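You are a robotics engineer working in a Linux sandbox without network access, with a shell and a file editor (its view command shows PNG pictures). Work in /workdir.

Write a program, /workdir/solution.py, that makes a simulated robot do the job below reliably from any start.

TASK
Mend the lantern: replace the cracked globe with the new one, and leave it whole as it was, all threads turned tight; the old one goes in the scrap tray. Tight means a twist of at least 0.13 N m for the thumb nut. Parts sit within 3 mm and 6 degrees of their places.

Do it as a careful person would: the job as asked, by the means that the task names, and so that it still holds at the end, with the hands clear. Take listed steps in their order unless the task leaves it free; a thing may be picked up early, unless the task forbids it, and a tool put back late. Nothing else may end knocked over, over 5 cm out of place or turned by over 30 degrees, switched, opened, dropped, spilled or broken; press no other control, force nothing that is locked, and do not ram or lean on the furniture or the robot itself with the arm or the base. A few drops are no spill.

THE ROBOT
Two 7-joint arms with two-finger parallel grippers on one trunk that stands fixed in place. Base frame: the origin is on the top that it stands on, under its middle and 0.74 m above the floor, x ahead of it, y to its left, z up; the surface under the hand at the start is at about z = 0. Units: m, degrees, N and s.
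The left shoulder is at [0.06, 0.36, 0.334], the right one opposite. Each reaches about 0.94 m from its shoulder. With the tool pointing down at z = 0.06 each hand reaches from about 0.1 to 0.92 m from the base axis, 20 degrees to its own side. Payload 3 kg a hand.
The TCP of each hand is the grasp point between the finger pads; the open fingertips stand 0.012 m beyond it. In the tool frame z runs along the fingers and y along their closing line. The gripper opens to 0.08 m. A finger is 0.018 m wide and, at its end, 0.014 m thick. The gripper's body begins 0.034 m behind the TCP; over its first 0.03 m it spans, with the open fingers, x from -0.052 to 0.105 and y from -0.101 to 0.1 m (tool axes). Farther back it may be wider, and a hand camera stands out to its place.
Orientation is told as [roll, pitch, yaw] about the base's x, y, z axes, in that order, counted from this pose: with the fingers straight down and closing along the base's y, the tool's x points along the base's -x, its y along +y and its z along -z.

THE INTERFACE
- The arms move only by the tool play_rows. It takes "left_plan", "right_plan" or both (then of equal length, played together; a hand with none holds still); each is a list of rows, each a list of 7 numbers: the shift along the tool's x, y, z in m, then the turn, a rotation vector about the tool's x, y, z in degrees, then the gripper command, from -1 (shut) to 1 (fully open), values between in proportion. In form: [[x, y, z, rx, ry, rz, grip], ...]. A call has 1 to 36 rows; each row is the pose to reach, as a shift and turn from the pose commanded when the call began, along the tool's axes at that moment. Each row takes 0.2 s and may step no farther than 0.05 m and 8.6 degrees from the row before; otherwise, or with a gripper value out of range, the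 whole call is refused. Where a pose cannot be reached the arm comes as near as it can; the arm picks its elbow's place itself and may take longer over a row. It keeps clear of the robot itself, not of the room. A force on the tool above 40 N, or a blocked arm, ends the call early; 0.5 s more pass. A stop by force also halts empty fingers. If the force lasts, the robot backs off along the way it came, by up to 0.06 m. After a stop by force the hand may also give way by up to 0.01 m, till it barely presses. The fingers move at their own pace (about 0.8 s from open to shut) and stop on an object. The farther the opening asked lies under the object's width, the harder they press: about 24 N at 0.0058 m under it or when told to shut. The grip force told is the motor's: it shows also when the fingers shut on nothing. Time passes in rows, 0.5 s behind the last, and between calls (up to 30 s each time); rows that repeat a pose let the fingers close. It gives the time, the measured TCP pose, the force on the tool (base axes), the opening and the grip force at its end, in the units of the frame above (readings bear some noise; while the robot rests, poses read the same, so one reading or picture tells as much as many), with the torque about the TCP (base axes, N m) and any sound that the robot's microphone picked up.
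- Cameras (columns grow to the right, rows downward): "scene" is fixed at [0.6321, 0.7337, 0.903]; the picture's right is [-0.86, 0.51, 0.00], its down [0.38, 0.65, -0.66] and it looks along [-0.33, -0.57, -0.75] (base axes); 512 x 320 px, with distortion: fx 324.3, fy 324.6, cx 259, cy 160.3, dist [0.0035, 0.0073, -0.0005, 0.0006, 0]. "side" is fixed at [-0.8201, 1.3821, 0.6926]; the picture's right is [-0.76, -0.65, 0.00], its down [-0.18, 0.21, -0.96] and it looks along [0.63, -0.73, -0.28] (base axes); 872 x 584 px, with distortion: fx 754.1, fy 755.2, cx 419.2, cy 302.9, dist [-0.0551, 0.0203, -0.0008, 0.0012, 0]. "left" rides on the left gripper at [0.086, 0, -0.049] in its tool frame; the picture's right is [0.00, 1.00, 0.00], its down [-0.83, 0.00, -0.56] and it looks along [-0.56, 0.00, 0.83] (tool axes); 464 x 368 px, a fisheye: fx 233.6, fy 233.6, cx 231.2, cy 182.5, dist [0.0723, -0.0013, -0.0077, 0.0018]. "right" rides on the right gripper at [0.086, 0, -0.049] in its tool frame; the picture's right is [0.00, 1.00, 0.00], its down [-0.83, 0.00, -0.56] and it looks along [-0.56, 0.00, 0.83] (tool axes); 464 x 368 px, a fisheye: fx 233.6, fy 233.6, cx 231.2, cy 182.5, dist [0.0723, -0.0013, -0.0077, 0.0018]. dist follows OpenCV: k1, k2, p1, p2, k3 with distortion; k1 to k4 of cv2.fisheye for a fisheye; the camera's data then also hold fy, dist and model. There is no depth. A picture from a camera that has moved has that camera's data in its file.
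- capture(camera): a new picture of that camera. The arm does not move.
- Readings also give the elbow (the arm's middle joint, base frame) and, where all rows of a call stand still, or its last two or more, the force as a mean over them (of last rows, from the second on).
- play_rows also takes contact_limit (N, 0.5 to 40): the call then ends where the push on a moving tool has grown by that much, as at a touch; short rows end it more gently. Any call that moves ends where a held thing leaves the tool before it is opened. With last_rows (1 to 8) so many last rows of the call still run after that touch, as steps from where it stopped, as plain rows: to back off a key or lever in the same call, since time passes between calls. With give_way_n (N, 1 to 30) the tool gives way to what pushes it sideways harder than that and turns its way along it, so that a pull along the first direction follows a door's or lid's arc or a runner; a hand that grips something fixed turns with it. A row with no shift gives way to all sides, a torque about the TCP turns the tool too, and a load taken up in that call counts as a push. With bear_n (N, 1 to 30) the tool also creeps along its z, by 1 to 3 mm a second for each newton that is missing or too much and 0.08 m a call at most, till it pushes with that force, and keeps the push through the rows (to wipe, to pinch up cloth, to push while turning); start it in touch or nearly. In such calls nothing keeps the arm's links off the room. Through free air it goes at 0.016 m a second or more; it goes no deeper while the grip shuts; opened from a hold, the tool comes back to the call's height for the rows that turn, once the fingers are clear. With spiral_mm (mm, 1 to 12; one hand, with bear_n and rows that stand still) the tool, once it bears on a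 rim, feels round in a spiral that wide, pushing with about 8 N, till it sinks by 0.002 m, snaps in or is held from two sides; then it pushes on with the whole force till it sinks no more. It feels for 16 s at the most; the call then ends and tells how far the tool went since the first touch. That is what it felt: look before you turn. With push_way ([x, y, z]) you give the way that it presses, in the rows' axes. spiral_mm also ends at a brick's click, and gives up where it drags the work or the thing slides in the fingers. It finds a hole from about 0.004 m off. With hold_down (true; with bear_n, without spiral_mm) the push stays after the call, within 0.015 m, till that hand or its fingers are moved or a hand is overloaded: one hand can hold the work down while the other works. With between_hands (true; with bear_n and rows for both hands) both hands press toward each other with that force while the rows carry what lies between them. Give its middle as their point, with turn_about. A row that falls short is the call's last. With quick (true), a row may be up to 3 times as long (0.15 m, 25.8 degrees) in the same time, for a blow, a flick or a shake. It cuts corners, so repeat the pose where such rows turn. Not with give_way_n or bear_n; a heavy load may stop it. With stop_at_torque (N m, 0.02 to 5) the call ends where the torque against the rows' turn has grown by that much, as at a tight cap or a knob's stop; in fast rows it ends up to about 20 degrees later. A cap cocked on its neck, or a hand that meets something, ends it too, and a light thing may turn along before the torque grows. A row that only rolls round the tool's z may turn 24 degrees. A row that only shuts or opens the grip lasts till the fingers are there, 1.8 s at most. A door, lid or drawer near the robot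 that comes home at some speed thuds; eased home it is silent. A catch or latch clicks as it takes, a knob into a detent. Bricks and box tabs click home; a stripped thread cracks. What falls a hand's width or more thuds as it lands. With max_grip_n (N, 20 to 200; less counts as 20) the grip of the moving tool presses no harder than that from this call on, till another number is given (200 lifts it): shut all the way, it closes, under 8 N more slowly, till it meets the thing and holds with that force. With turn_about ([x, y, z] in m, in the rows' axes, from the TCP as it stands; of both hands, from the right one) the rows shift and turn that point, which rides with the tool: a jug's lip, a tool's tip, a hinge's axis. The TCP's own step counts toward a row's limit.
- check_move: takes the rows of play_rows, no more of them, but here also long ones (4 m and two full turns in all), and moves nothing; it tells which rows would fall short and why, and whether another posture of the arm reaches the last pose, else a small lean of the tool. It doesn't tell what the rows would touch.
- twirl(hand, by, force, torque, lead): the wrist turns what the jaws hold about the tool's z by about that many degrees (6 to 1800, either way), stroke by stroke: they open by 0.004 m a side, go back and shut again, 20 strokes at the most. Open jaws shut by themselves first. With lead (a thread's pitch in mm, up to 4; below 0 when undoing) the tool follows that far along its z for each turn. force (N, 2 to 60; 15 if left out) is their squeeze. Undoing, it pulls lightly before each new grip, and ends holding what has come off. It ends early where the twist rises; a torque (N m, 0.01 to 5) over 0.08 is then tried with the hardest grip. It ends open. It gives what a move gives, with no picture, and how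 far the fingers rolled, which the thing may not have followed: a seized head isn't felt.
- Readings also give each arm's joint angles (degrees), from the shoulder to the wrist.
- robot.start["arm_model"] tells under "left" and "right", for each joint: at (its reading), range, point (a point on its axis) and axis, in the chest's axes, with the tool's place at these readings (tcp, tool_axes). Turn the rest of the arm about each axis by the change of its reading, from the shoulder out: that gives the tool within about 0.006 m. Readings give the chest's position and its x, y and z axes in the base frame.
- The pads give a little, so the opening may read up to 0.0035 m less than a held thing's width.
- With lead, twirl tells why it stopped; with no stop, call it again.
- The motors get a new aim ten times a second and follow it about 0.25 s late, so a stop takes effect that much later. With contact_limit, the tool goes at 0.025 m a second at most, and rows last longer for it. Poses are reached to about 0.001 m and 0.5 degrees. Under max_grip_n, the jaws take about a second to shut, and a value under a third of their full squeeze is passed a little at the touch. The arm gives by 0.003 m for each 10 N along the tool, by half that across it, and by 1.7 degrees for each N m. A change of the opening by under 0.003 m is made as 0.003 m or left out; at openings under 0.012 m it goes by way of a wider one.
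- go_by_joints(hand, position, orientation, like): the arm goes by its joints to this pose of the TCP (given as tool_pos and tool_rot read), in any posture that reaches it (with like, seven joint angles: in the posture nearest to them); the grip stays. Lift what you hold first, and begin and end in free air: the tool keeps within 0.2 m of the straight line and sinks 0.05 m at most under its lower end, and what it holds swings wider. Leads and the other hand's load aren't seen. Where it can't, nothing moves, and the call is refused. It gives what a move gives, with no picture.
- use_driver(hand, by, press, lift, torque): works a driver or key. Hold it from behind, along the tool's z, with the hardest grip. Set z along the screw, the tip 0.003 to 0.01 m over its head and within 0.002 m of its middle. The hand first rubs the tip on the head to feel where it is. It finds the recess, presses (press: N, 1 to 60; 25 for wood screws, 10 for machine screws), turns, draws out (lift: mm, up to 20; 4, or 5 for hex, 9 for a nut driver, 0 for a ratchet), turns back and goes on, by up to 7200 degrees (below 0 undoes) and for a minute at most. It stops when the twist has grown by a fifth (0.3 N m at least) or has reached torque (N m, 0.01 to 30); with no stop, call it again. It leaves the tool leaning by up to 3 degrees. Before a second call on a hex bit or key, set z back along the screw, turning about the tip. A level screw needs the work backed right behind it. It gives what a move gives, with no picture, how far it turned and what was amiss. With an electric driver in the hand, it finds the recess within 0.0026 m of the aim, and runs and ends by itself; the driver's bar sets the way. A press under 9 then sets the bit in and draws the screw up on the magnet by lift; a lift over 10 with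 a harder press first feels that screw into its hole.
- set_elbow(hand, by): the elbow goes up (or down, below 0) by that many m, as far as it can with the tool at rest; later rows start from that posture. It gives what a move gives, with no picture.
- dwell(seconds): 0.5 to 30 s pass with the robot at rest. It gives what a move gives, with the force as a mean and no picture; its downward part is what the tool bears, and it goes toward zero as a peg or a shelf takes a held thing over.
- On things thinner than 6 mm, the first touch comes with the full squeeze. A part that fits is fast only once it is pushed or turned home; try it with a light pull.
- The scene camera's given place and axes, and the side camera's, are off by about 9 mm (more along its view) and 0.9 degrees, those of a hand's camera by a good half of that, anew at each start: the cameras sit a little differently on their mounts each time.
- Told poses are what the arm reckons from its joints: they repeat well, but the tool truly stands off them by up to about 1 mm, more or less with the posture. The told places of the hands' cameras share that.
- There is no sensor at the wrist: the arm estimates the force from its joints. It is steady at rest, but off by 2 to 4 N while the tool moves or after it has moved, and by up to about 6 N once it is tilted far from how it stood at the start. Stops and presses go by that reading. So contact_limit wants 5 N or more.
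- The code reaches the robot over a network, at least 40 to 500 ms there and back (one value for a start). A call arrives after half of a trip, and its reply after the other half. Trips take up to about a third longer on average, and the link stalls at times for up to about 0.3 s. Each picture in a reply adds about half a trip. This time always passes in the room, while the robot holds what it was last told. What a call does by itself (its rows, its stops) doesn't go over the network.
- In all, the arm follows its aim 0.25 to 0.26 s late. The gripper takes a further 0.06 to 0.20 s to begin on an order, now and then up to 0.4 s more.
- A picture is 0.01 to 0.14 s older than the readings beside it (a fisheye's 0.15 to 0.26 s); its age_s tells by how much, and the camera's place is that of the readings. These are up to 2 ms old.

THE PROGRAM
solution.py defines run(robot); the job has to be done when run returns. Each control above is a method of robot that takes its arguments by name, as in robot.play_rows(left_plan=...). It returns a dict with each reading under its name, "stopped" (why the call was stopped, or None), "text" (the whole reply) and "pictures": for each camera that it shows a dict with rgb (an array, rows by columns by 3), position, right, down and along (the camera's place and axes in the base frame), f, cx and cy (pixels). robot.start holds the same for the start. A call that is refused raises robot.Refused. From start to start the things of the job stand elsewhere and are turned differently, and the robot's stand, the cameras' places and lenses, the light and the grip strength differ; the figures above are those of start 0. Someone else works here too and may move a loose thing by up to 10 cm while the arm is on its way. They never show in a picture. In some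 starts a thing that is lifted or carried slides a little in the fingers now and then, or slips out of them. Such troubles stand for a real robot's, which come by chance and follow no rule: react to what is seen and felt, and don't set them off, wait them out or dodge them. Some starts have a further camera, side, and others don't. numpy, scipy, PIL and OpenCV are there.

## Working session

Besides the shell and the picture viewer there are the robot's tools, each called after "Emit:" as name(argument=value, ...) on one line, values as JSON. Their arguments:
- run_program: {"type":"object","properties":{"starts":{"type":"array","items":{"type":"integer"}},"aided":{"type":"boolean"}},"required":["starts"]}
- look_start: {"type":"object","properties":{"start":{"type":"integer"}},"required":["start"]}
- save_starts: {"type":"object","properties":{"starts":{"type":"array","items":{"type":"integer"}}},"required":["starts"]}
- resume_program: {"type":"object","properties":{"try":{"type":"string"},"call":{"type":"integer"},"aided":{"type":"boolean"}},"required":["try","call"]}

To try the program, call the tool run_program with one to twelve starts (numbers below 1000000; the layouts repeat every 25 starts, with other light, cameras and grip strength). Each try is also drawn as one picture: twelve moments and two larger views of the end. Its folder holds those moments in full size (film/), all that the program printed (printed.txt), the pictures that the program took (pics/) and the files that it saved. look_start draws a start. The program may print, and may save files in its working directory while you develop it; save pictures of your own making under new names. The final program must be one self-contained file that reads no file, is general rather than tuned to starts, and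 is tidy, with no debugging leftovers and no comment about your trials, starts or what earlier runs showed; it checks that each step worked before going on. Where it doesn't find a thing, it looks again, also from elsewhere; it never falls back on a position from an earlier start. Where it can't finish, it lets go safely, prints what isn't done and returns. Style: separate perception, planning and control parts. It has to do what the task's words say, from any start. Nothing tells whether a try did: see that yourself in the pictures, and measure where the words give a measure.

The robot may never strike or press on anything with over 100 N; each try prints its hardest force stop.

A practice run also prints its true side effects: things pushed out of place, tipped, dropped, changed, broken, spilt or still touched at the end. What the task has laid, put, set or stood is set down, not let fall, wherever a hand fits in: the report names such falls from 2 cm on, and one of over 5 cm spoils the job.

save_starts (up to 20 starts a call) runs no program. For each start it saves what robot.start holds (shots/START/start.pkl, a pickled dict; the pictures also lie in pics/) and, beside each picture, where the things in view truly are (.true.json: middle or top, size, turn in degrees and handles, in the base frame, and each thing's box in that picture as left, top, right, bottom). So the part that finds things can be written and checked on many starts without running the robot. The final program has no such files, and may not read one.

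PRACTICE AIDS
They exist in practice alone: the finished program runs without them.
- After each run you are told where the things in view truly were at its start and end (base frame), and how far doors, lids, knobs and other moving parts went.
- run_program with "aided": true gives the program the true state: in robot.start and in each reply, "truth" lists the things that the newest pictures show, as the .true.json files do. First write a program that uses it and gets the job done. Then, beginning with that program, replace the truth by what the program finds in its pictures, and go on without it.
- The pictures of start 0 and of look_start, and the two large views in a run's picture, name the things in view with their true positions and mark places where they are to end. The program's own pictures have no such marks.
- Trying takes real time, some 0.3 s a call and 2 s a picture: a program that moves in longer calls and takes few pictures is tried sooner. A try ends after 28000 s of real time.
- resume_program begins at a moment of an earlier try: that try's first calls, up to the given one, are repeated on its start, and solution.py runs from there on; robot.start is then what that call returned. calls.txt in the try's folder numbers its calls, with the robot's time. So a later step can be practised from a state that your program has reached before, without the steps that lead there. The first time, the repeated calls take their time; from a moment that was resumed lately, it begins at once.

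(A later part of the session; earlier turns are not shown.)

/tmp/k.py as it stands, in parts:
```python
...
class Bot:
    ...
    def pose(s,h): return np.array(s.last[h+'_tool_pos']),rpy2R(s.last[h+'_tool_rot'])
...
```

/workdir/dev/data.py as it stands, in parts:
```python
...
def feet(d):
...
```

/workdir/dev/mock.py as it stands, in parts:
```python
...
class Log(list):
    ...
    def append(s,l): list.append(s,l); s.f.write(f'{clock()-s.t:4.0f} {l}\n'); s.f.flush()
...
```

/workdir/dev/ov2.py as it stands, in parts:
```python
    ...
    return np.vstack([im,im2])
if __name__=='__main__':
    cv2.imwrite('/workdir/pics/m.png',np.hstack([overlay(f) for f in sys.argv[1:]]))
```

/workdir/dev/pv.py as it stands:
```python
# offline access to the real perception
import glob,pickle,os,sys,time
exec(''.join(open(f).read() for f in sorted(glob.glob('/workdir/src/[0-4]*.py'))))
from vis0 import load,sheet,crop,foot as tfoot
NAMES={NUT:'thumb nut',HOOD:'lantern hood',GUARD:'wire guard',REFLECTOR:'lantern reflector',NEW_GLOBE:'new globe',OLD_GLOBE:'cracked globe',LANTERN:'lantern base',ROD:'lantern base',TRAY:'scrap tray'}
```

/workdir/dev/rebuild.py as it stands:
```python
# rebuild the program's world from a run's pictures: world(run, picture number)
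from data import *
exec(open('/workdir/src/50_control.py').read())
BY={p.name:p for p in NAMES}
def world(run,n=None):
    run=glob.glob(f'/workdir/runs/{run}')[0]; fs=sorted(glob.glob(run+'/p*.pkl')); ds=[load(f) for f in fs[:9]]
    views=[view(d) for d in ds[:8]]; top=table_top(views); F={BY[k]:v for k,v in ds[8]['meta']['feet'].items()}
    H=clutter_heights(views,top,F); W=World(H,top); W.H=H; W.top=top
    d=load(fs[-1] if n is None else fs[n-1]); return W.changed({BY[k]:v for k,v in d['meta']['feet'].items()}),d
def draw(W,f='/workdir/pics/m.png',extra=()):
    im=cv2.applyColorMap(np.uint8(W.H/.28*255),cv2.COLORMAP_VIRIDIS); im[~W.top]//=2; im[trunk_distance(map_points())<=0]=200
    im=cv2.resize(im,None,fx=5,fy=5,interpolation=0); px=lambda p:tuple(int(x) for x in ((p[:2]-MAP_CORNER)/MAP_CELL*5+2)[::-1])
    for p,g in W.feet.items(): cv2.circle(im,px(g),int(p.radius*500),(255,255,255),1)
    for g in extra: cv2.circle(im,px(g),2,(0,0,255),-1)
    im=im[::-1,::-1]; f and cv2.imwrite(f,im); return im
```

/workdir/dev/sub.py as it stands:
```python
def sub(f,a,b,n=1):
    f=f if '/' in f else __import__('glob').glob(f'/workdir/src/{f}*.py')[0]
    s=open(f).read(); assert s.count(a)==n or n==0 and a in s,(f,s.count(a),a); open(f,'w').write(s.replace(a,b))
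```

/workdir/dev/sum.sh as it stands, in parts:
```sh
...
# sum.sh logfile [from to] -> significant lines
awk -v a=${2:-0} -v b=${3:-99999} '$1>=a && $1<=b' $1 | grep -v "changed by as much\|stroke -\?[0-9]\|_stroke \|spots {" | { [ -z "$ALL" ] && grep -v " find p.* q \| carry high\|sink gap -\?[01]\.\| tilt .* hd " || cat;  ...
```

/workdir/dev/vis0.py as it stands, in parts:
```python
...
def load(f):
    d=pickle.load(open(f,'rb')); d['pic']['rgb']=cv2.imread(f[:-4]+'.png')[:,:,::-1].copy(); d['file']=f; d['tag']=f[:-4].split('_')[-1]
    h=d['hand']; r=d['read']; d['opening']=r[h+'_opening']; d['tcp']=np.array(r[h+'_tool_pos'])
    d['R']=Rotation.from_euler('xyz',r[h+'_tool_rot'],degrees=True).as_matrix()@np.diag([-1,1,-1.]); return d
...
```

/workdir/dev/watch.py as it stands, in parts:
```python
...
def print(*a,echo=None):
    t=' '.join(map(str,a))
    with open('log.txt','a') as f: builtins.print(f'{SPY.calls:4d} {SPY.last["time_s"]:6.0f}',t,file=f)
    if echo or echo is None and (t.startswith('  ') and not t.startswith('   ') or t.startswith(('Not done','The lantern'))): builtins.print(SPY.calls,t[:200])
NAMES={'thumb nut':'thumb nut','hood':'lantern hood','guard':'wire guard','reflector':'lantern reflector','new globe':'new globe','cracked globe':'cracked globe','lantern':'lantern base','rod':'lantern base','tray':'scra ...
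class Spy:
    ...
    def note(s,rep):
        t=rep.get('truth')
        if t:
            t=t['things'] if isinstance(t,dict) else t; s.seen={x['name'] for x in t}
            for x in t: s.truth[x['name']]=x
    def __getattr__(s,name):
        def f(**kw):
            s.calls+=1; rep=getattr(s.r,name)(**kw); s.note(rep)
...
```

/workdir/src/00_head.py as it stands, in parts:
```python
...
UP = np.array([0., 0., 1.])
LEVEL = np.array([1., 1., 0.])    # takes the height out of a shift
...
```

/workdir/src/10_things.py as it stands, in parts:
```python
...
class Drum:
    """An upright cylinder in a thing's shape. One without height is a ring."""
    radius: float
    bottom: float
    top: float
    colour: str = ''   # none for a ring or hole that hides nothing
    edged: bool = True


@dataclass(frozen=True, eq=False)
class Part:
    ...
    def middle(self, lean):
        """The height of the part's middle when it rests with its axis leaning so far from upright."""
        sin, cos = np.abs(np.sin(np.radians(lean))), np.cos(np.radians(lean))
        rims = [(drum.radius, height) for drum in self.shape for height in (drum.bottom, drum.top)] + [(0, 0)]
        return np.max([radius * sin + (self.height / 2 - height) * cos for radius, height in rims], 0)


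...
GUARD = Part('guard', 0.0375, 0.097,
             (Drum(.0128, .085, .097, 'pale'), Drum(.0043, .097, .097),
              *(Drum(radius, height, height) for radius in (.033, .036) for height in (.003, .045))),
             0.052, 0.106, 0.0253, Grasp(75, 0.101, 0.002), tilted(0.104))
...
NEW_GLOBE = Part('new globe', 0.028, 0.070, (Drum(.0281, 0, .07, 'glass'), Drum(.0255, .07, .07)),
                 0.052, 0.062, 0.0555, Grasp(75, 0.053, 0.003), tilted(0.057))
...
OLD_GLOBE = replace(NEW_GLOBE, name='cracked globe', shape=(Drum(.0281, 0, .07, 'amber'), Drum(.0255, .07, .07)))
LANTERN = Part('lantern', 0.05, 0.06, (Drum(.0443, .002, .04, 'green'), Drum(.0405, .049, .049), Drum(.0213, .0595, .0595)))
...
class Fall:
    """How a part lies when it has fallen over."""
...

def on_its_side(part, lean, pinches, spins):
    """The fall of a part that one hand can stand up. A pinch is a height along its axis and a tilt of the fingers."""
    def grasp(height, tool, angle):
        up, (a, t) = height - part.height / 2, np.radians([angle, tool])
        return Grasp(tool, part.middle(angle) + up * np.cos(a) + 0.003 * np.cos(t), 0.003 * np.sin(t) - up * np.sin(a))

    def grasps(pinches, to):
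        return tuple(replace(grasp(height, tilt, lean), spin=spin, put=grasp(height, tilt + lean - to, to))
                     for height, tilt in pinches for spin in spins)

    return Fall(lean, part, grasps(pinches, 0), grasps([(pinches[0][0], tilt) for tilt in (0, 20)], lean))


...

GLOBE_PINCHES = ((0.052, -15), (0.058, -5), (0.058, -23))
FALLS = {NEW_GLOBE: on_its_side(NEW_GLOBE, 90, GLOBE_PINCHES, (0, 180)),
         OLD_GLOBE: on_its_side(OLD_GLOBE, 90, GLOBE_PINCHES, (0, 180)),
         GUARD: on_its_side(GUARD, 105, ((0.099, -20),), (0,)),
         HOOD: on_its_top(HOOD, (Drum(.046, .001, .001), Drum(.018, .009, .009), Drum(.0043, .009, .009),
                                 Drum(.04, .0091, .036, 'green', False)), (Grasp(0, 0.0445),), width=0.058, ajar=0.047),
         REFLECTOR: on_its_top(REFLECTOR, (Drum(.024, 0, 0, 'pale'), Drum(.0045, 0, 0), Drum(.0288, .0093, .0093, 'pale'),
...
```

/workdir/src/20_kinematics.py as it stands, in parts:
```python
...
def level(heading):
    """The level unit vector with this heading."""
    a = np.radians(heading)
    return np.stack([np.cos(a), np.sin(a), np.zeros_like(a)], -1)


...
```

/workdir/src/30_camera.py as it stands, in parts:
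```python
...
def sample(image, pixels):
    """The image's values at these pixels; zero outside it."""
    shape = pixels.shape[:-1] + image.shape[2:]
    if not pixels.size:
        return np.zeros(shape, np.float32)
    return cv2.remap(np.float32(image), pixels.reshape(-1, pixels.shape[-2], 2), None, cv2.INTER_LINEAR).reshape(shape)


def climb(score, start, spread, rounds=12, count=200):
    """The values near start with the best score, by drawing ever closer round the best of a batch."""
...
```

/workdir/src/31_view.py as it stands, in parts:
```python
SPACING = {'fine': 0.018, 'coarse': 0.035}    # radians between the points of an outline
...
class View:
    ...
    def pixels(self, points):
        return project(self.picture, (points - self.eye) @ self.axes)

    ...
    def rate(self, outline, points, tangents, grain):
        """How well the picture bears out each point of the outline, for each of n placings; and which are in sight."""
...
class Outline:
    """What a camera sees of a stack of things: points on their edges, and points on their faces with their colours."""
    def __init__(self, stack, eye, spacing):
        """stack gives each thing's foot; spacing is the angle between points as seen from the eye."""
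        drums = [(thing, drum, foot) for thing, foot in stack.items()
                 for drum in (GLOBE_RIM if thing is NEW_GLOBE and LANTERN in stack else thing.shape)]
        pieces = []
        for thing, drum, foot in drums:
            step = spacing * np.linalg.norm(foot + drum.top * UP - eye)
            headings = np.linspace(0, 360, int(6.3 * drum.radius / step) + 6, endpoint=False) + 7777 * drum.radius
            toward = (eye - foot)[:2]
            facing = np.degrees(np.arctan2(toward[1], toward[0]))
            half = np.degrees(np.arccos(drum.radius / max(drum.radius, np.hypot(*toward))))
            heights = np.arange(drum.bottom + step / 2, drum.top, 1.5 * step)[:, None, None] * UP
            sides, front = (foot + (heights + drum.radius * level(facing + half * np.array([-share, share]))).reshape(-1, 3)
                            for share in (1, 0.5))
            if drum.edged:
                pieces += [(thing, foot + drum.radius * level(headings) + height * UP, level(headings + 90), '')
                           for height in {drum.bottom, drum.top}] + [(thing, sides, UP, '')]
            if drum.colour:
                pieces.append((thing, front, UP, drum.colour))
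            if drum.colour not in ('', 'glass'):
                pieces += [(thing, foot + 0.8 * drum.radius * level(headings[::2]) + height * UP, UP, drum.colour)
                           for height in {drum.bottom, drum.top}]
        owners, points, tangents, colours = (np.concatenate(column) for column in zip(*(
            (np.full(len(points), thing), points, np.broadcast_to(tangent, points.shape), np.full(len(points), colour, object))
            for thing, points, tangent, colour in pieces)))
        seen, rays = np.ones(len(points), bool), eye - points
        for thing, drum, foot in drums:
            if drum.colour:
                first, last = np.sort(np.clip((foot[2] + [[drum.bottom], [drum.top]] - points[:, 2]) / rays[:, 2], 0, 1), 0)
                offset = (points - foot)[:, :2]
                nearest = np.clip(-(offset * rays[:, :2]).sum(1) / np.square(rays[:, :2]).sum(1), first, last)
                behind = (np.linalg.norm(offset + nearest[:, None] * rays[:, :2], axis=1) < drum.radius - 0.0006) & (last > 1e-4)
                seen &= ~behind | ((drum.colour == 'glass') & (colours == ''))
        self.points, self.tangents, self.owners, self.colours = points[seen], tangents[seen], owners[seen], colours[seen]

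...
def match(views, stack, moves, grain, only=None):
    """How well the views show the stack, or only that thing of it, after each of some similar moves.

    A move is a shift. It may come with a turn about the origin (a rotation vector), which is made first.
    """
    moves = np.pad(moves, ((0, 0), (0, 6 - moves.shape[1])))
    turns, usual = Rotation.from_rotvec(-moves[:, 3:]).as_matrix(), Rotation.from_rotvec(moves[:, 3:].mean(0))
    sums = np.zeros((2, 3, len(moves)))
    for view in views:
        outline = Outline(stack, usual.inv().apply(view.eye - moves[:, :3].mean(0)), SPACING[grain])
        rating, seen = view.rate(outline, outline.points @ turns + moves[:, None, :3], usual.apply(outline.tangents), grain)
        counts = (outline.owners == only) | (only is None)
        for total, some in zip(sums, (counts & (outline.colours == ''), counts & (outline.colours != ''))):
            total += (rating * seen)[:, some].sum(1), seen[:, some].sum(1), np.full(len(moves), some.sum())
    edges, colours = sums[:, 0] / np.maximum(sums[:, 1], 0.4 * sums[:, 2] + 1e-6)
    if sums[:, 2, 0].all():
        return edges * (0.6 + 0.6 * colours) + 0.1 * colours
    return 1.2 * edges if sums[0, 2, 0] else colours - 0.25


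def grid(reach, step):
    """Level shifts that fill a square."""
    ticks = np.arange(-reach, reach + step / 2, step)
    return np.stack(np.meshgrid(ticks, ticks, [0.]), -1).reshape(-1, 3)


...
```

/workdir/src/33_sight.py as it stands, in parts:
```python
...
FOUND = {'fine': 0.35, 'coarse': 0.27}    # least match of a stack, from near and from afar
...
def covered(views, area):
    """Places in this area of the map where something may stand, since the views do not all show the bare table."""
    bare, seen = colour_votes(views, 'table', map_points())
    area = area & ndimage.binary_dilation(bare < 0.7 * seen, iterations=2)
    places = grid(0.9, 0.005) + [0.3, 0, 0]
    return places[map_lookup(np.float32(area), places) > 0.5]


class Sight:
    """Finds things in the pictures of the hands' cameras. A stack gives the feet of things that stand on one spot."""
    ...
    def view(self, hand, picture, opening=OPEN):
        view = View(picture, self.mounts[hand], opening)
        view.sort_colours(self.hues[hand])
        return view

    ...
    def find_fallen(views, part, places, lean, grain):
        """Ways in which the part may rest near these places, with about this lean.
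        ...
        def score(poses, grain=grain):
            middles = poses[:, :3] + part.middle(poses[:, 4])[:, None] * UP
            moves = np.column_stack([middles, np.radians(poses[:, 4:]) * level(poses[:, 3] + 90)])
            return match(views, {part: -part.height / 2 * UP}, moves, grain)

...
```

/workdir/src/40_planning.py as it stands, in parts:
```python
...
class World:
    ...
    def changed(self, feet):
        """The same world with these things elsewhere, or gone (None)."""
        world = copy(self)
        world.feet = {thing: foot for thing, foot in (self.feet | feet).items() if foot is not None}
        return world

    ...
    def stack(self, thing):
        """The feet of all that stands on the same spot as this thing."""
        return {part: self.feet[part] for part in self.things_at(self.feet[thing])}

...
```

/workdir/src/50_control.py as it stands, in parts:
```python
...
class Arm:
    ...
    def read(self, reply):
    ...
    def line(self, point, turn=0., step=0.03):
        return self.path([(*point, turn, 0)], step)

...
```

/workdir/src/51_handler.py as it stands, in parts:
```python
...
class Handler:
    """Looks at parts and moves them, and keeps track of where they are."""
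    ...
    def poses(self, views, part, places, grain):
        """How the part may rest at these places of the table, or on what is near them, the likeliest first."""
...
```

Emit:
resume_program(try="runs/033_start4", call=332, aided=true)

```text
start 4: the program crashed; ended at 654 s after 34 calls; force stops 0; side effects: lamp globe old was dropped, not set down; picture: runs/038_start4/film.png
truly, at the start (base frame, m): lantern base middle [0.154, -0.019, 0.095], turned -53.0 degrees; new globe middle [0.158, 0.135, 0.035], turned -162.0 degrees; lantern reflector middle [0.152, -0.017, 0.126], turned -53.0 degrees; wire guard middle [0.152, -0.017, 0.101], turned -53.0 degrees; lantern hood middle [0.152, -0.017, 0.158], turned -53.0 degrees; thumb nut middle [0.152, -0.017, 0.186], turned -53.0 degrees; cracked globe middle [0.152, -0.017, 0.087], turned -53.0 degrees; lamp scrap top [0.16, -0.189, 0.004], turned -113.0 degrees; spare globes box middle [0.6, -0.05, 0.045], turned -89.0 degrees; lamp cells box middle [0.6, -0.29, 0.035], turned -92.0 degrees; leaflet middle [0.475, 0.372, 0.133], turned -75.0 degrees
truly, at the end (base frame, m): lantern base middle [0.154, -0.021, 0.095], turned -52.0 degrees; new globe middle [0.328, 0.395, 0.028], turned -102.0 degrees; lantern reflector middle [-0.007, -0.245, 0.011], turned 12.0 degrees; wire guard middle [0.304, -0.062, 0.035], turned 65.0 degrees; lantern hood middle [0.2, 0.273, 0.018], turned -57.0 degrees; thumb nut middle [0.215, -0.119, 0.01], turned 116.0 degrees; cracked globe middle [0.135, -0.203, 0.032], turned -33.0 degrees; lamp scrap top [0.151, -0.196, 0.004], turned -110.0 degrees
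Traceback (most recent call last):
  File "solution.py", line 2047, in run
    J,H=from_truth(robot); W=H.world
        ~~~~~~~~~~^^^^^^^
  File "solution.py", line 2039, in from_truth
    t=SPY.truth[NAMES[p.name]]; feet[p]=true_foot(p)
      ~~~~~~~~~^^^^^^^^^^^^^^^
KeyError: 'scrap tray'
```

Emit:
resume_program(try="runs/033_start5", call=474, aided=true)

```text
start 5: the program crashed; ended at 849 s after 29 calls; force stops 0; side effects: lamp globe old was dropped, not set down; picture: runs/039_start5/film.png
truly, at the start (base frame, m): lantern base middle [0.286, 0.316, 0.095], turned -99.0 degrees; new globe middle [0.224, 0.132, 0.035], turned 171.0 degrees; lantern reflector middle [0.286, 0.319, 0.126], turned -99.0 degrees; wire guard middle [0.286, 0.319, 0.101], turned -99.0 degrees; lantern hood middle [0.286, 0.319, 0.158], turned -99.0 degrees; thumb nut middle [0.286, 0.319, 0.186], turned -99.0 degrees; cracked globe middle [0.286, 0.319, 0.087], turned -99.0 degrees; lamp scrap top [0.194, -0.158, 0.004], turned -65.0 degrees; leaflet middle [0.524, 0.435, 0.133], turned -77.0 degrees; spare globes box middle [0.65, 0.0, 0.045], turned -89.0 degrees
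truly, at the end (base frame, m): 
Traceback (most recent call last):
  File "solution.py", line 2047, in run
    J,H=from_truth(robot); W=H.world
        ~~~~~~~~~~^^^^^^^
  File "solution.py", line 2039, in from_truth
    t=SPY.truth[NAMES[p.name]]; feet[p]=true_foot(p)
      ~~~~~~~~~^^^^^^^^^^^^^^^
KeyError: 'lantern base'
```

Emit:
resume_program(try="runs/033_start10", call=301, aided=true)

```text
start 10: the program crashed; ended at 580 s after 31 calls; force stops 0; side effects: lamp globe old was dropped, not set down; picture: runs/040_start10/film.png
truly, at the start (base frame, m): lantern base middle [0.179, 0.098, 0.095], turned -153.0 degrees; new globe middle [0.131, -0.081, 0.035], turned -10.0 degrees; wire guard middle [0.181, 0.099, 0.101], turned -153.0 degrees; lantern hood middle [0.181, 0.099, 0.158], turned -153.0 degrees; thumb nut middle [0.181, 0.099, 0.186], turned -153.0 degrees; cracked globe middle [0.181, 0.099, 0.087], turned -153.0 degrees; lamp scrap top [0.218, -0.263, 0.004], turned -127.0 degrees; leaflet middle [0.588, 0.44, 0.133], turned -82.0 degrees; lamp cells box middle [0.65, -0.34, 0.035], turned -92.0 degrees; spare globes box middle [0.65, -0.1, 0.045], turned -89.0 degrees
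truly, at the end (base frame, m): lantern base middle [0.18, 0.097, 0.095], turned -141.0 degrees; new globe middle [0.131, -0.081, 0.035], turned -10.0 degrees; lantern reflector middle [0.279, -0.008, 0.074], turned -142.0 degrees; wire guard middle [0.328, 0.243, 0.035], turned -60.0 degrees; lantern hood middle [-0.069, 0.178, 0.018], turned 104.0 degrees; thumb nut middle [0.254, 0.05, 0.01], turned 101.0 degrees; cracked globe middle [0.28, -0.008, 0.035], turned -140.0 degrees; lamp scrap top [0.218, -0.263, 0.004], turned -127.0 degrees
Traceback (most recent call last):
  File "solution.py", line 2047, in run
    J,H=from_truth(robot); W=H.world
        ~~~~~~~~~~^^^^^^^
  File "solution.py", line 2039, in from_truth
    t=SPY.truth[NAMES[p.name]]; feet[p]=true_foot(p)
      ~~~~~~~~~^^^^^^^^^^^^^^^
KeyError: 'scrap tray'
```

Emit:
resume_program(try="runs/033_start6", call=368, aided=true)

```text
start 6: the program crashed; ended at 643 s after 33 calls; force stops 0; side effects: lamp globe old was dropped, not set down; lamp guard was dropped, not set down; lamp hood was dropped, not set down; picture: runs/041_start6/film.png
truly, at the start (base frame, m): lantern base middle [0.259, 0.14, 0.095], turned -81.0 degrees; new globe middle [0.084, 0.205, 0.035], turned -97.0 degrees; lantern reflector middle [0.259, 0.142, 0.126], turned -81.0 degrees; wire guard middle [0.259, 0.142, 0.101], turned -81.0 degrees; lantern hood middle [0.259, 0.142, 0.158], turned -81.0 degrees; thumb nut middle [0.259, 0.142, 0.186], turned -81.0 degrees; cracked globe middle [0.259, 0.142, 0.087], turned -81.0 degrees; lamp scrap top [0.194, -0.16, 0.004], turned -72.0 degrees; leaflet middle [0.437, 0.549, 0.133], turned -80.0 degrees; spare globes box middle [0.6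, 0.0, 0.045], turned -89.0 degrees
truly, at the end (base frame, m): lantern base middle [0.268, 0.153, 0.095], turned -56.0 degrees; new globe middle [0.466, 0.015, 0.028], turned -47.0 degrees; lantern reflector middle [0.245, -0.237, 0.076], turned -46.0 degrees; wire guard middle [0.488, -0.068, 0.035], turned -171.0 degrees; lantern hood middle [0.178, 0.086, 0.018], turned -57.0 degrees; thumb nut middle [0.518, 0.062, 0.016], turned -3.0 degrees; cracked globe middle [0.244, -0.239, 0.035], turned -45.0 degrees; lamp scrap top [0.193, -0.157, 0.004], turned -71.0 degrees
Traceback (most recent call last):
  File "solution.py", line 2047, in run
    J,H=from_truth(robot); W=H.world
        ~~~~~~~~~~^^^^^^^
  File "solution.py", line 2039, in from_truth
    t=SPY.truth[NAMES[p.name]]; feet[p]=true_foot(p)
      ~~~~~~~~~^^^^^^^^^^^^^^^
KeyError: 'scrap tray'
```

Emit:
resume_program(try="runs/033_start13", call=334, aided=true)

```text
start 13: the program crashed; ended at 689 s after 34 calls; force stops 0; side effects: none; picture: runs/042_start13/film.png
truly, at the start (base frame, m): lantern base middle [0.124, 0.085, 0.095], turned -126.0 degrees; new globe middle [0.211, 0.202, 0.035], turned -70.0 degrees; wire guard middle [0.126, 0.087, 0.101], turned -126.0 degrees; lantern hood middle [0.126, 0.087, 0.158], turned -126.0 degrees; thumb nut middle [0.126, 0.087, 0.186], turned -126.0 degrees; cracked globe middle [0.126, 0.087, 0.087], turned -126.0 degrees; lamp scrap top [0.17, -0.106, 0.004], turned -65.0 degrees; leaflet middle [0.409, 0.421, 0.133], turned -83.0 degrees; spare globes box middle [0.55, 0.0, 0.045], turned -89.0 degrees; lamp cells box middle [0.55, -0.24, 0.035], turned -92.0 degrees
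truly, at the end (base frame, m): lantern base middle [0.121, 0.109, 0.095], turned -68.0 degrees; new globe middle [0.211, 0.202, 0.035], turned -70.0 degrees; lantern reflector middle [0.119, 0.111, 0.126], turned -67.0 degrees; wire guard middle [0.121, 0.104, 0.125], turned -69.0 degrees; lantern hood middle [0.466, 0.033, 0.026], turned -177.0 degrees; thumb nut middle [0.226, 0.045, 0.01], turned -42.0 degrees; cracked globe middle [0.119, 0.112, 0.087], turned -68.0 degrees; lamp scrap top [0.17, -0.106, 0.004], turned -65.0 degrees
Traceback (most recent call last):
  File "solution.py", line 2047, in run
    J,H=from_truth(robot); W=H.world
        ~~~~~~~~~~^^^^^^^
  File "solution.py", line 2039, in from_truth
    t=SPY.truth[NAMES[p.name]]; feet[p]=true_foot(p)
      ~~~~~~~~~^^^^^^^^^^^^^^^
KeyError: 'scrap tray'
```

```bash
cd /workdir/dev; python3 - <<'E'
import pickle,glob
for r in sorted(glob.glob('/workdir/runs/03[6-9]_*')+glob.glob('/workdir/runs/04*')):
    fs=sorted(glob.glob(r+'/p00*.pkl'))[:8]; ds=[pickle.load(open(f,'rb')) for f in fs]
    print(r[14:],len(fs),[len(d['seen']) for d in ds],sorted(ds[-1]['truth']) if ds else '')
E
cat ../runs/039_start5/log.txt 2>/dev/null | head -3; ls ../runs/039_start5 | head -30 | tr '\n' ' '
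```

```text
036_start0 8 [8, 9, 8, 8, 9, 9, 8, 8] ['cracked globe', 'lamp cells box', 'lamp scrap', 'lantern base', 'lantern hood', 'lantern reflector', 'leaflet', 'new globe', 'scrap tray', 'spare globes box', 'thumb nut', 'wire guard']
037_start0 8 [8, 9, 8, 8, 9, 9, 8, 8] ['cracked globe', 'lamp cells box', 'lamp scrap', 'lantern base', 'lantern hood', 'lantern reflector', 'leaflet', 'new globe', 'spare globes box', 'thumb nut', 'wire guard']
038_start4 8 [8, 9, 8, 8, 9, 9, 8, 8] ['cracked globe', 'lamp cells box', 'lamp scrap', 'lantern base', 'lantern hood', 'lantern reflector', 'leaflet', 'new globe', 'thumb nut', 'wire guard']
039_start5 8 [0, 0, 0, 0, 0, 0, 0, 0] []
040_start10 8 [8, 9, 8, 8, 9, 9, 8, 8] ['cracked globe', 'lamp cells box', 'lamp scrap', 'lantern base', 'lantern hood', 'lantern reflector', 'leaflet', 'new globe', 'thumb nut', 'wire guard']
041_start6 8 [8, 9, 8, 8, 9, 8, 8, 8] ['cracked globe', 'lamp cells box', 'lamp scrap', 'lantern base', 'lantern hood', 'lantern reflector', 'leaflet', 'new globe', 'thumb nut', 'wire guard']
042_start13 8 [8, 9, 8, 8, 9, 9, 8, 8] ['cracked globe', 'lamp cells box', 'lamp scrap', 'lantern base', 'lantern hood', 'lantern reflector', 'leaflet', 'new globe', 'thumb nut', 'wire guard']
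calls.txt film film.png p001_r_survey.pkl p001_r_survey.png p002_r_survey.pkl p002_r_survey.png p003_r_survey.pkl p003_r_survey.png p004_r_survey.pkl p004_r_survey.png p005_l_survey.pkl p005_l_survey.png p006_l_survey.pkl p006_l_survey.png p007_l_survey.pkl p007_l_survey.png p008_l_survey.pkl p008_l_survey.png pics printed.txt solution.py 
```

```bash
cd /workdir/dev; python3 - <<'E'
from sub import sub
sub('/workdir/dev/watch.py',"            for x in t: s.truth[x['name']]=x\n","            for x in t: s.truth[x['name']]=x\n            if 'lamp scrap' in s.truth: s.truth['scrap tray']=dict(centre=s.truth['lamp scrap']['top'])\n")
E
cat > t_fall.py <<'E'
# coarse search for loose parts in the survey views of resumed drop runs
from rebuild import *
exec(open('/workdir/src/51_handler.py').read())
def setup(run):
    W,_=world('033_'+run.split('_')[-1],9); run=glob.glob(f'/workdir/runs/{run}')[0]; ds=[load(f) for f in sorted(glob.glob(run+'/p*.pkl'))]
    T=ds[-1]['truth']; H=Handler.__new__(Handler); H.sight=Sight.__new__(Sight); H.missing=[]; F=feet(ds[-1]); ly={}
    for p,n in NAMES.items():
        if T.get(n,{}).get('tilt',0)>0:
            F[p]=np.array(T[n]['centre'])*LEVEL
            if T[n]['tilt']>20: ly[p]=(0,T[n]['tilt'])
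            else: F[p][2]=T[n]['centre'][2]-p.height/2
    H.world=W.changed(F); H.world.lying=ly; return H,ds,T
def scored(H,*a):
    out=[]; ff=Sight.find_fallen
    H.sight.find_fallen=lambda *b:(lambda r:(out.extend(r),r)[1])(ff(*b)); H.poses(*a); return sorted(out,key=lambda e:-e[0])
if __name__=='__main__':
  FOUND['coarse']=0.1
  for run in sys.argv[1:]:
    H,ds,T=setup(run); views=[view(d) for d in ds[:8]]; places=covered(views,H.world.open)
    for p in FALLS:
        if LANTERN in H.world.stack(p) and not T[NAMES[p]]['tilt']: continue
        t=time.time(); r=scored(H,views,p,places,'coarse'); c=np.array(T[NAMES[p]]['centre']); ok=[np.hypot(*(e[1]-c[[0,1,2,0,0]])[:2])<.015 for e in r]
        g=next((e for e,o in zip(r,ok) if o),None); b=[e for e,o in zip(r,ok) if not o][:2]
        print(run[-7:],f'{p.name:13}',T[NAMES[p]]['tilt'],c[:2].round(2),'true',g and (round(g[0],2),round(g[1][4])),'rank',ok.index(True) if g else '-','false',[(round(e[0],2),*e[1][:2].round(2),round(e[1][4])) for e in b],f'{time.time()-t:.0f}s',flush=True)
E
(OMP_NUM_THREADS=1 python3 t_fall.py 037_start0 038_start4 042_start13 > /tmp/a.txt 2>&1 &  sleep 25; OMP_NUM_THREADS=1 python3 t_fall.py 040_start10 041_start6 > /tmp/b.txt 2>&1; wait); cat /tmp/a.txt /tmp/b.txt | sed 's/np.float64//g; s/[()]//g' | cut -c1-150
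```

```text
_start0 new globe     0 [0.22 0.12] true 0.52, 0 rank 0 false [0.23, 0.36, 0.56, 0, 0.2, -0.17, 0.41, 0] 41s
_start0 cracked globe 0 [ 0.44 -0.02] true 0.51, 0 rank 0 false [0.41, 0.61, -0.44, 86, 0.41, 0.61, -0.44, 86] 42s
_start0 guard         105 [ 0.53 -0.02] true None rank - false [0.26, 0.34, 0.58, 104, 0.25, 0.38, 0.37, 107] 73s
_start0 hood          180 [ 0.21 -0.19] true 0.48, 180 rank 0 false [0.26, 0.2, -0.21, 0, 0.22, 0.19, -0.18, 0] 4s
_start0 reflector     180 [0.32 0.08] true 0.49, 180 rank 0 false [0.21, 0.55, 0.24, 180, 0.17, 0.55, 0.24, 0] 4s
_start0 thumb nut     0 [0.14 0.06] true 0.4, 0 rank 0 false [0.18, 0.56, -0.33, 0, 0.16, 0.57, -0.33, 180] 3s
_start4 new globe     90 [0.33 0.4 ] true 0.4, 88 rank 0 false [0.26, 0.59, 0.21, 0, 0.19, 0.17, -0.02, 11] 48s
_start4 cracked globe 90 [ 0.14 -0.2 ] true 0.38, 91 rank 0 false [0.26, 0.58, -0.34, 0, 0.24, 0.61, -0.34, 0] 46s
_start4 guard         105 [ 0.3  -0.06] true None rank - false [0.31, 0.35, 0.56, 108, 0.31, 0.35, 0.56, 108] 81s
_start4 hood          0 [0.2  0.27] true 0.56, 0 rank 0 false [0.17, 0.16, -0.19, 0, 0.17, 0.16, -0.19, 0] 4s
_start4 reflector     180 [-0.01 -0.24] true 0.38, 180 rank 0 false [0.24, 0.42, 0.31, 180, 0.18, 0.59, 0.21, 0] 4s
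_start4 thumb nut     180 [ 0.22 -0.12] true 0.4, 0 rank 0 false [0.18, 0.55, 0.03, 0, 0.18, 0.55, 0.03, 0] 3s
start13 new globe     0 [0.21 0.2 ] true 0.5, 0 rank 0 false [0.28, 0.36, 0.25, 0, 0.23, -0.11, -0.42, 90] 51s
start13 guard         14 [0.12 0.1 ] true 0.32, 12 rank 0 false [0.29, 0.3, 0.56, 102, 0.29, 0.3, 0.56, 102] 84s
start13 hood          133 [0.47 0.03] true 0.32, 0 rank 0 false [0.16, 0.45, 0.02, 0] 5s
start13 thumb nut     180 [0.23 0.04] true 0.38, 0 rank 0 false [0.23, 0.06, -0.0, 0, 0.21, 0.06, -0.0, 180] 4s
start10 new globe     0 [ 0.13 -0.08] true 0.47, 0 rank 0 false [0.28, 0.52, 0.36, 93, 0.28, 0.52, 0.36, 93] 31s
start10 cracked globe 0 [ 0.28 -0.01] true None rank - false [0.34, 0.66, -0.4, 95, 0.33, 0.64, -0.29, 90] 32s
start10 guard         105 [0.33 0.24] true None rank - false [0.26, -0.12, -0.44, 107, 0.26, -0.12, -0.44, 107] 54s
start10 hood          180 [-0.07  0.18] true 0.36, 0 rank 0 false [0.29, -0.09, 0.19, 0, 0.11, 0.21, 0.78, 180] 3s
start10 reflector     0 [ 0.28 -0.01] true 0.42, 0 rank 0 false [0.19, 0.69, 0.35, 180, 0.19, 0.69, 0.35, 180] 4s
start10 thumb nut     0 [0.25 0.05] true 0.46, 0 rank 0 false [0.26, 0.6, -0.02, 0, 0.26, 0.6, -0.02, 0] 3s
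_start6 new globe     90 [0.47 0.02] true 0.38, 90 rank 0 false [0.35, 0.47, -0.0, 92, 0.34, 0.47, -0.01, 90] 43s
_start6 cracked globe 0 [ 0.24 -0.24] true None rank - false [0.4, 0.52, -0.02, 91, 0.4, 0.52, -0.02, 91] 42s
_start6 guard         105 [ 0.49 -0.07] true None rank - false [0.32, 0.53, -0.02, 102, 0.3, 0.52, -0.01, 101] 71s
_start6 hood          0 [0.18 0.09] true 0.53, 0 rank 0 false [0.13, 0.2, 0.06, 180, 0.13, 0.21, 0.07, 0] 4s
_start6 reflector     8 [ 0.24 -0.24] true 0.4, 9 rank 0 false [0.18, 0.4, 0.35, 180, 0.17, -0.17, -0.36, 180] 4s
_start6 thumb nut     90 [0.52 0.06] true 0.25, 0 rank 0 false [0.15, 0.06, 0.0, 0, 0.13, 0.54, 0.04, 0] 3s
```

```bash
cd /workdir/dev; python3 - <<'E'
from sub import sub
sub('10',"""    edged: bool = True
""","""    edged: bool = True
    offset: tuple = (0., 0., 0.)
""")
sub('10',"""def on_its_side(part, lean, pinches, spins):
    \"\"\"The fall of a part that one hand can stand up. A pinch is a height along its axis and a tilt of the fingers.\"\"\"""",
"""def on_its_side(part, shape, lean, pinches, spins):
    \"\"\"The fall of a part that one hand can stand up. A pinch is a height along its axis and a tilt of the fingers.\"\"\"""")
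sub('10',"return Fall(lean, part, grasps","return Fall(lean, replace(part, shape=shape), grasps")
sub('10',"on_its_side(NEW_GLOBE, 90","on_its_side(NEW_GLOBE, NEW_GLOBE.shape, 90")
sub('10',"on_its_side(OLD_GLOBE, 90","on_its_side(OLD_GLOBE, OLD_GLOBE.shape, 90")
sub('10',"on_its_side(GUARD, 105","on_its_side(GUARD, GUARD.shape + GUARD_WIRES, 105")
sub('10',"GLOBE_PINCHES = ","GUARD_WIRES = tuple(Drum(.002, .005, .085, offset=(x, y, 0)) for x in (-.0233, .0233) for y in (-.0233, .0233))\nGLOBE_PINCHES = ")
sub('31',"drums = [(thing, drum, foot) for thing","drums = [(thing, drum, foot + drum.offset) for thing")
sub('31',"""    moves = np.pad(moves, ((0, 0), (0, 6 - moves.shape[1])))
    turns, usual = Rotation.from_rotvec(-moves[:, 3:]).as_matrix(), Rotation.from_rotvec(moves[:, 3:].mean(0))
""","""    turns = Rotation.from_rotvec(np.pad(moves, ((0, 0), (0, 6 - moves.shape[1])))[:, 3:])
    turns, usual = turns.inv().as_matrix(), turns.mean()
""")
sub('33',"""np.radians(poses[:, 4:]) * level(poses[:, 3] + 90)])""","""Rotation.from_euler('ZY', poses[:, 3:], degrees=True).as_rotvec()])""")
E
cat > ov3.py <<'E'
# overlay of the best fallen-part fit in close views: ov3.py run/pNNN:name ...
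from data import *
def fit(f,n,k=4,R=62):
    d=load(glob.glob(f'/workdir/runs/{f}*.pkl')[0]); v=view(d); p=next(p for p in FALLS if n in p.name); t=d['truth'][NAMES[p]]; c=np.array(t['centre']); FOUND['fine']=0
    out=[(max(Sight.find_fallen([v],lk,c*LEVEL+grid(.012,.003),le,'fine'),key=lambda e:e[0]),lk) for lk,le in((p,0),(FALLS[p].looks,FALLS[p].lean))]
    (q,pose),lk=out[t['tilt']>45]; print(f,n,t['tilt'],'up',out[0][0][0].round(2),'fallen',out[1][0][0].round(2),'err',((pose[:3]+lk.middle(pose[4])*UP-c)*1e3).round(1),pose[3:].round())
    Rm=Rotation.from_euler('ZY',pose[3:],degrees=True); m=pose[:3]+lk.middle(pose[4])*UP
    o=Outline({lk:-lk.height/2*UP},Rm.inv().apply(v.eye-m),SPACING['fine']); P=Rm.apply(o.points)+m; r,seen=v.rate(o,P[None],Rm.apply(o.tangents),'fine'); U=v.pixels(P)
    c=np.int32((U.min(0)+U.max(0))/2); im=cv2.copyMakeBorder(d['pic']['rgb'][:,:,::-1],R,R,R,R,0)[c[1]:c[1]+2*R,c[0]:c[0]+2*R]
    im=cv2.resize(im,None,fx=k,fy=k,interpolation=cv2.INTER_CUBIC)
    for u,q,col in zip(U,r[0],o.colours):
        p=tuple(np.int32((u-c+R+.5)*k).tolist()); g=np.clip(q,0,1); colr=(0,int(255*g),int(255*(1-g)))
        cv2.circle(im,p,1,colr,-1) if not col else cv2.rectangle(im,(p[0]-2,p[1]-2),(p[0]+2,p[1]+2),colr,1)
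    return im
if __name__=='__main__':
    ims=[fit(*a.split(':'),3,52) for a in sys.argv[1:]]; C=4; ims+=[0*ims[0]]*(-len(ims)%C)
    cv2.imwrite('/workdir/pics/m.png',np.vstack([np.hstack(ims[i:i+C]) for i in range(0,len(ims),C)]))
E
python3 ov3.py 033_start0/p038:guard 033_start10/p041:guard 033_start4/p039:guard 033_start6/p049:guard 033_start5/p062:cracked 033_start5/p070:new 033_start6/p062:new 033_start4/p051:new 033_start0/p035:hood 033_start0/p050:reflector 033_start4/p033:nut 033_start4/p043:cracked
```

```text
033_start0/p038 guard 105 up 0.17 fallen 0.21 err [ 2.   3.4 -1.4] [  1. 106.]
033_start10/p041 guard 105 up 0.17 fallen 0.26 err [-9.9 -6.8  0.1] [ 41. 100.]
033_start4/p039 guard 105 up 0.15 fallen 0.2 err [-0.1 -4.5 -0.5] [160. 102.]
033_start6/p049 guard 105 up 0.11 fallen 0.4 err [11.2  9.3 -0. ] [180. 101.]
033_start5/p062 cracked 90 up 0.31 fallen 0.75 err [-1.4 -1.9 -0.3] [319.  91.]
033_start5/p070 new 90 up 0.33 fallen 0.79 err [ 6.6 -4.7  2.5] [179.  86.]
033_start6/p062 new 90 up 0.33 fallen 0.69 err [1.5 1.8 2.6] [43. 85.]
033_start4/p051 new 90 up 0.36 fallen 0.64 err [4.1 5.3 2.5] [258.  86.]
033_start0/p035 hood 180 up 0.82 fallen 1.06 err [2.4 1.9 4. ] [ -4. 180.]
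033_start0/p050 reflector 180 up 0.52 fallen 0.82 err [1.8 1.3 1.9] [-10. 180.]
033_start4/p033 nut 180 up 0.33 fallen 0.28 err [ 0.4 -0.3 -0. ] [ -8. 180.]
033_start4/p043 cracked 90 up 0.35 fallen 0.65 err [ 0.2 -2.7 -2.5] [57. 91.]
```

View /workdir/pics/m.png

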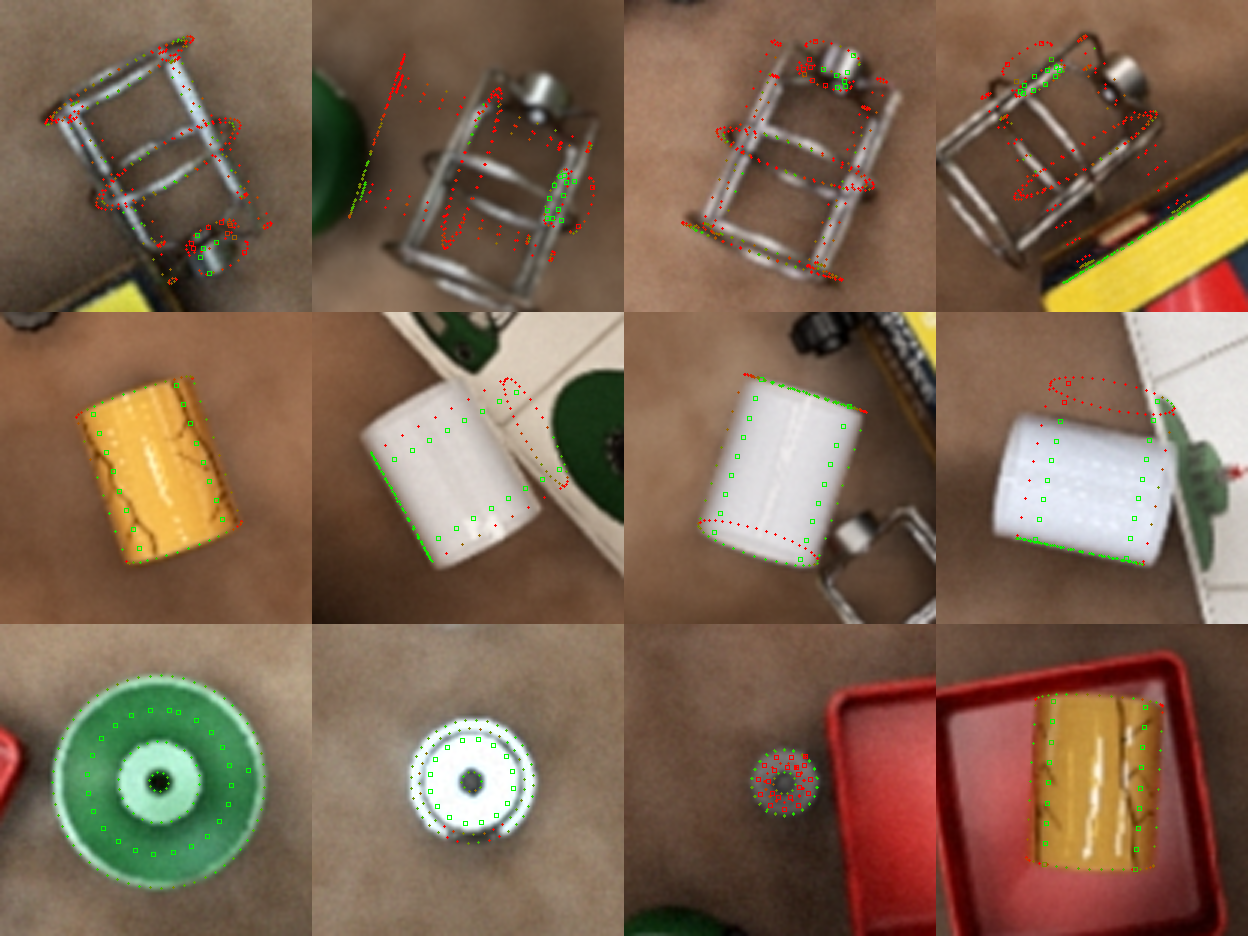

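```bash
cd /workdir/dev; python3 - <<'E'
from sub import sub
sub('31',"""                           for height in {drum.bottom, drum.top}] + [(thing, sides, UP, '')]""","""                           for height in {drum.bottom, drum.top} if drum.radius > 0.003] + [(thing, sides, UP, '')]""")
sub('31',"""        seen, rays = np.ones(len(points), bool), eye - points
""","""        rays = eye - points
        seen = (colours != '') | (tangents[:, 2] > 0) | (np.abs((tangents * rays).sum(1)) < 0.8 * np.linalg.norm(rays, axis=1))
""")
sub('10',"GUARD_WIRES = tuple(Drum(.002, .005, .085, offset=(x, y, 0)) for x in (-.0233, .0233) for y in (-.0233, .0233))",
"CAGE = (GUARD.shape[0], Drum(.035, .001, .005), Drum(.035, .043, .047),\n        *(Drum(.002, .005, .085, offset=(x, y, 0)) for x in (-.0233, .0233) for y in (-.0233, .0233)))")
sub('10',"GUARD.shape + GUARD_WIRES","CAGE")
sub('10',"on_its_side(NEW_GLOBE, NEW_GLOBE.shape, 90","on_its_side(NEW_GLOBE, (Drum(.0281, 0, .07, 'pale'),), 90")
sub('10',"on_its_side(OLD_GLOBE, OLD_GLOBE.shape, 90","on_its_side(OLD_GLOBE, OLD_GLOBE.shape[:1], 90")
E
sed -i 's/for a in sys.argv\[1:\]\]; C=4/for a in sys.argv[1:]]; C=4/; s/,3,52)/,3,52)/' ov3.py
python3 ov3.py 033_start0/p038:guard 033_start10/p041:guard 033_start4/p039:guard 033_start6/p049:guard 033_start5/p062:cracked 033_start5/p070:new 033_start6/p062:new 033_start4/p051:new
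```

```text
033_start0/p038 guard 105 up 0.17 fallen 0.25 err [-0.4  5.3 -1.6] [  3. 106.]
033_start10/p041 guard 105 up 0.17 fallen 0.31 err [-3.2 -4.5 -1.8] [126. 105.]
033_start4/p039 guard 105 up 0.15 fallen 0.29 err [ 0.6 -3.2 -1.3] [155. 105.]
033_start6/p049 guard 105 up 0.11 fallen 0.3 err [ 2.2 -0.9 -1.5] [ 98. 105.]
033_start5/p062 cracked 90 up 0.31 fallen 0.96 err [-1.3 -2.3 -1.2] [319.  90.]
033_start5/p070 new 90 up 0.33 fallen 0.96 err [-0.7 -1.4  0. ] [269.  90.]
033_start6/p062 new 90 up 0.33 fallen 1.07 err [ 0.3  0.1 -0.3] [43. 90.]
033_start4/p051 new 90 up 0.36 fallen 1.01 err [-0.5 -2.  -0.6] [169.  90.]
```

View /workdir/pics/m.png

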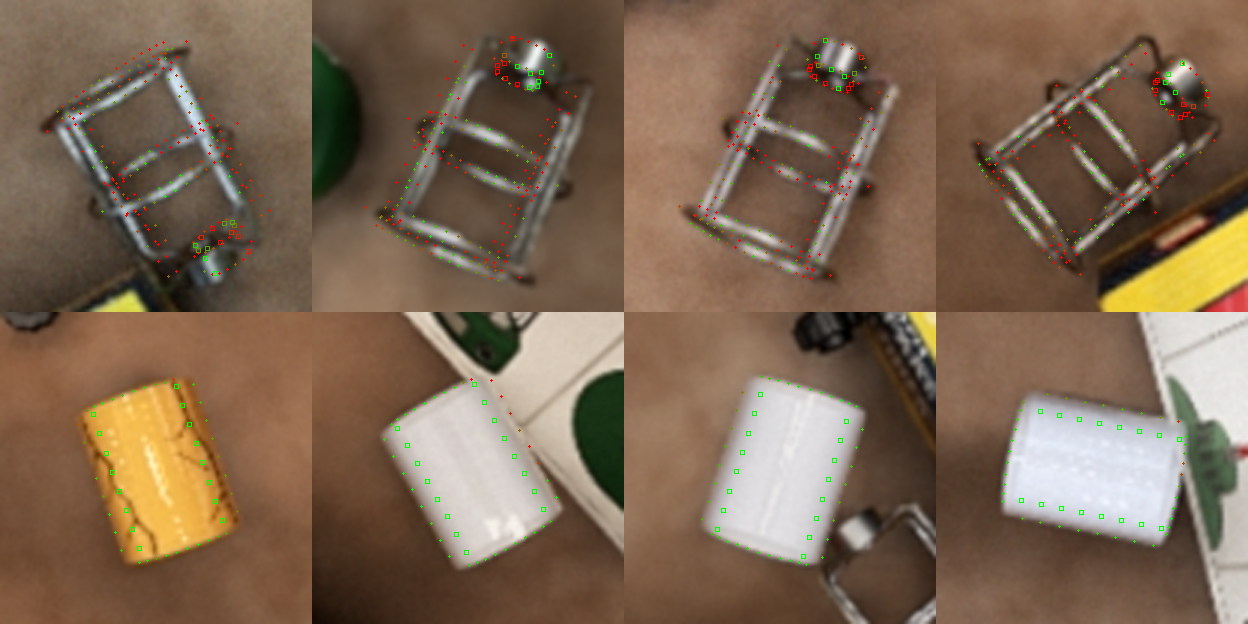

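```bash
cd /workdir/dev; cat > a_.py <<'E'
from data import *
S=[('033_start0/p038',1),('033_start10/p041',126),('033_start4/p039',155),('033_start6/p049',98)]
D=[]
for f,h in S:
    d=load(glob.glob(f'/workdir/runs/{f}*.pkl')[0]); D.append((view(d),np.array(d['truth']['wire guard']['centre']),h))
def model(P):
    z1,z2,r,w,top,t,hub=P
    return replace(GUARD,shape=(Drum(.0128,.085+hub,.097+hub,'pale'),Drum(r,z1-t,z1+t),Drum(r,z2-t,z2+t),*(Drum(t,z1,top,offset=(x,y,0)) for x in(-w,w) for y in(-w,w))))
def sc(P,g='fine'):
    lk=model(P); out=[]
    for v,c,h in D:
        f=lambda p:match([v],{lk:-.0485*UP},np.column_stack([p[:,:3],Rotation.from_euler('ZY',np.column_stack([p[:,3],105+0*p[:,3]]),degrees=True).as_rotvec()]),g)
        b=climb(f,[*c,h],[.002,.002,.0005,2],7,80); out.append((f(b[None])[0],*((b[:3]-c)*1e3),b[3]))
    return np.array(out)
P=np.array([.003,.045,.035,.0233,.085,.002,0]); best=sc(P)[:,0].mean()
for it in range(2):
  for i,st in ((1,.002),(0,.002),(3,.001),(2,.001),(5,.0005),(6,.002)):
    for s in (1,-1):
        while True:
            Q=P.copy(); Q[i]+=s*st/(it+1)
            if Q[5]<.0002: break
            q=sc(Q)[:,0].mean()
            if q>best+.001: P,best=Q,q
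            else: break
  print(P.round(4),best)
print(sc(P).round(2)); print(sc(P,'coarse').round(2))
E
python3 a_.py
```

```text
[0.003  0.045  0.034  0.0253 0.085  0.002  0.01  ] 0.3484606929060692
[0.003  0.045  0.034  0.0253 0.085  0.002  0.01  ] 0.3484606929060692
[[  0.31   0.24   1.18  -3.26   0.49]
 [  0.35   1.57  -1.39  -4.66 126.53]
 [  0.36   1.57  -1.72  -1.8  154.93]
 [  0.37   0.73  -1.15  -1.73  97.54]]
[[  0.28   0.63   2.08  -3.43   3.34]
 [  0.31   0.86  -3.08  -4.82 128.14]
 [  0.29   1.94  -2.65  -3.09 153.63]
 [  0.3    0.74  -1.65  -2.01  97.01]]
```

```bash
cd /workdir/dev; cat > a_.py <<'E'
from data import *
S=[('033_start0/p038',1),('033_start10/p041',126.5),('033_start4/p039',155),('033_start6/p049',97.5)]; ims=[]
for f,h in S:
    d=load(glob.glob(f'/workdir/runs/{f}*.pkl')[0]); v=view(d); c=np.array(d['truth']['wire guard']['centre']); R=Rotation.from_euler('ZY',[h,105],degrees=True)
    z,y=np.mgrid[.115:-.015:-.0003,-.045:.045:.0003]; P=R.apply(np.stack([0*z,y,z-.0485],-1).reshape(-1,3)).reshape(*z.shape,3)+c
    im=np.uint8(sample(d['pic']['rgb'][:,:,::-1],v.pixels(P))).copy()
    for t in (0,.045,.085,.097): cv2.line(im,(0,int((.115-t)/.0003)),(300,int((.115-t)/.0003)),(0,255,255),1)
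    cv2.line(im,(150,0),(150,440),(0,255,255),1); ims.append(im)
print(d['truth']['wire guard']); cv2.imwrite('/workdir/pics/m.png',np.hstack(ims))
E
python3 a_.py
```

```text
{'name': 'wire guard', 'centre': [0.488, -0.068, 0.035], 'size': [0.075, 0.075, 0.097], 'yaw': -171.0, 'tilt': 105, 'foot_top_z': [-0.014, 0.084]}
```

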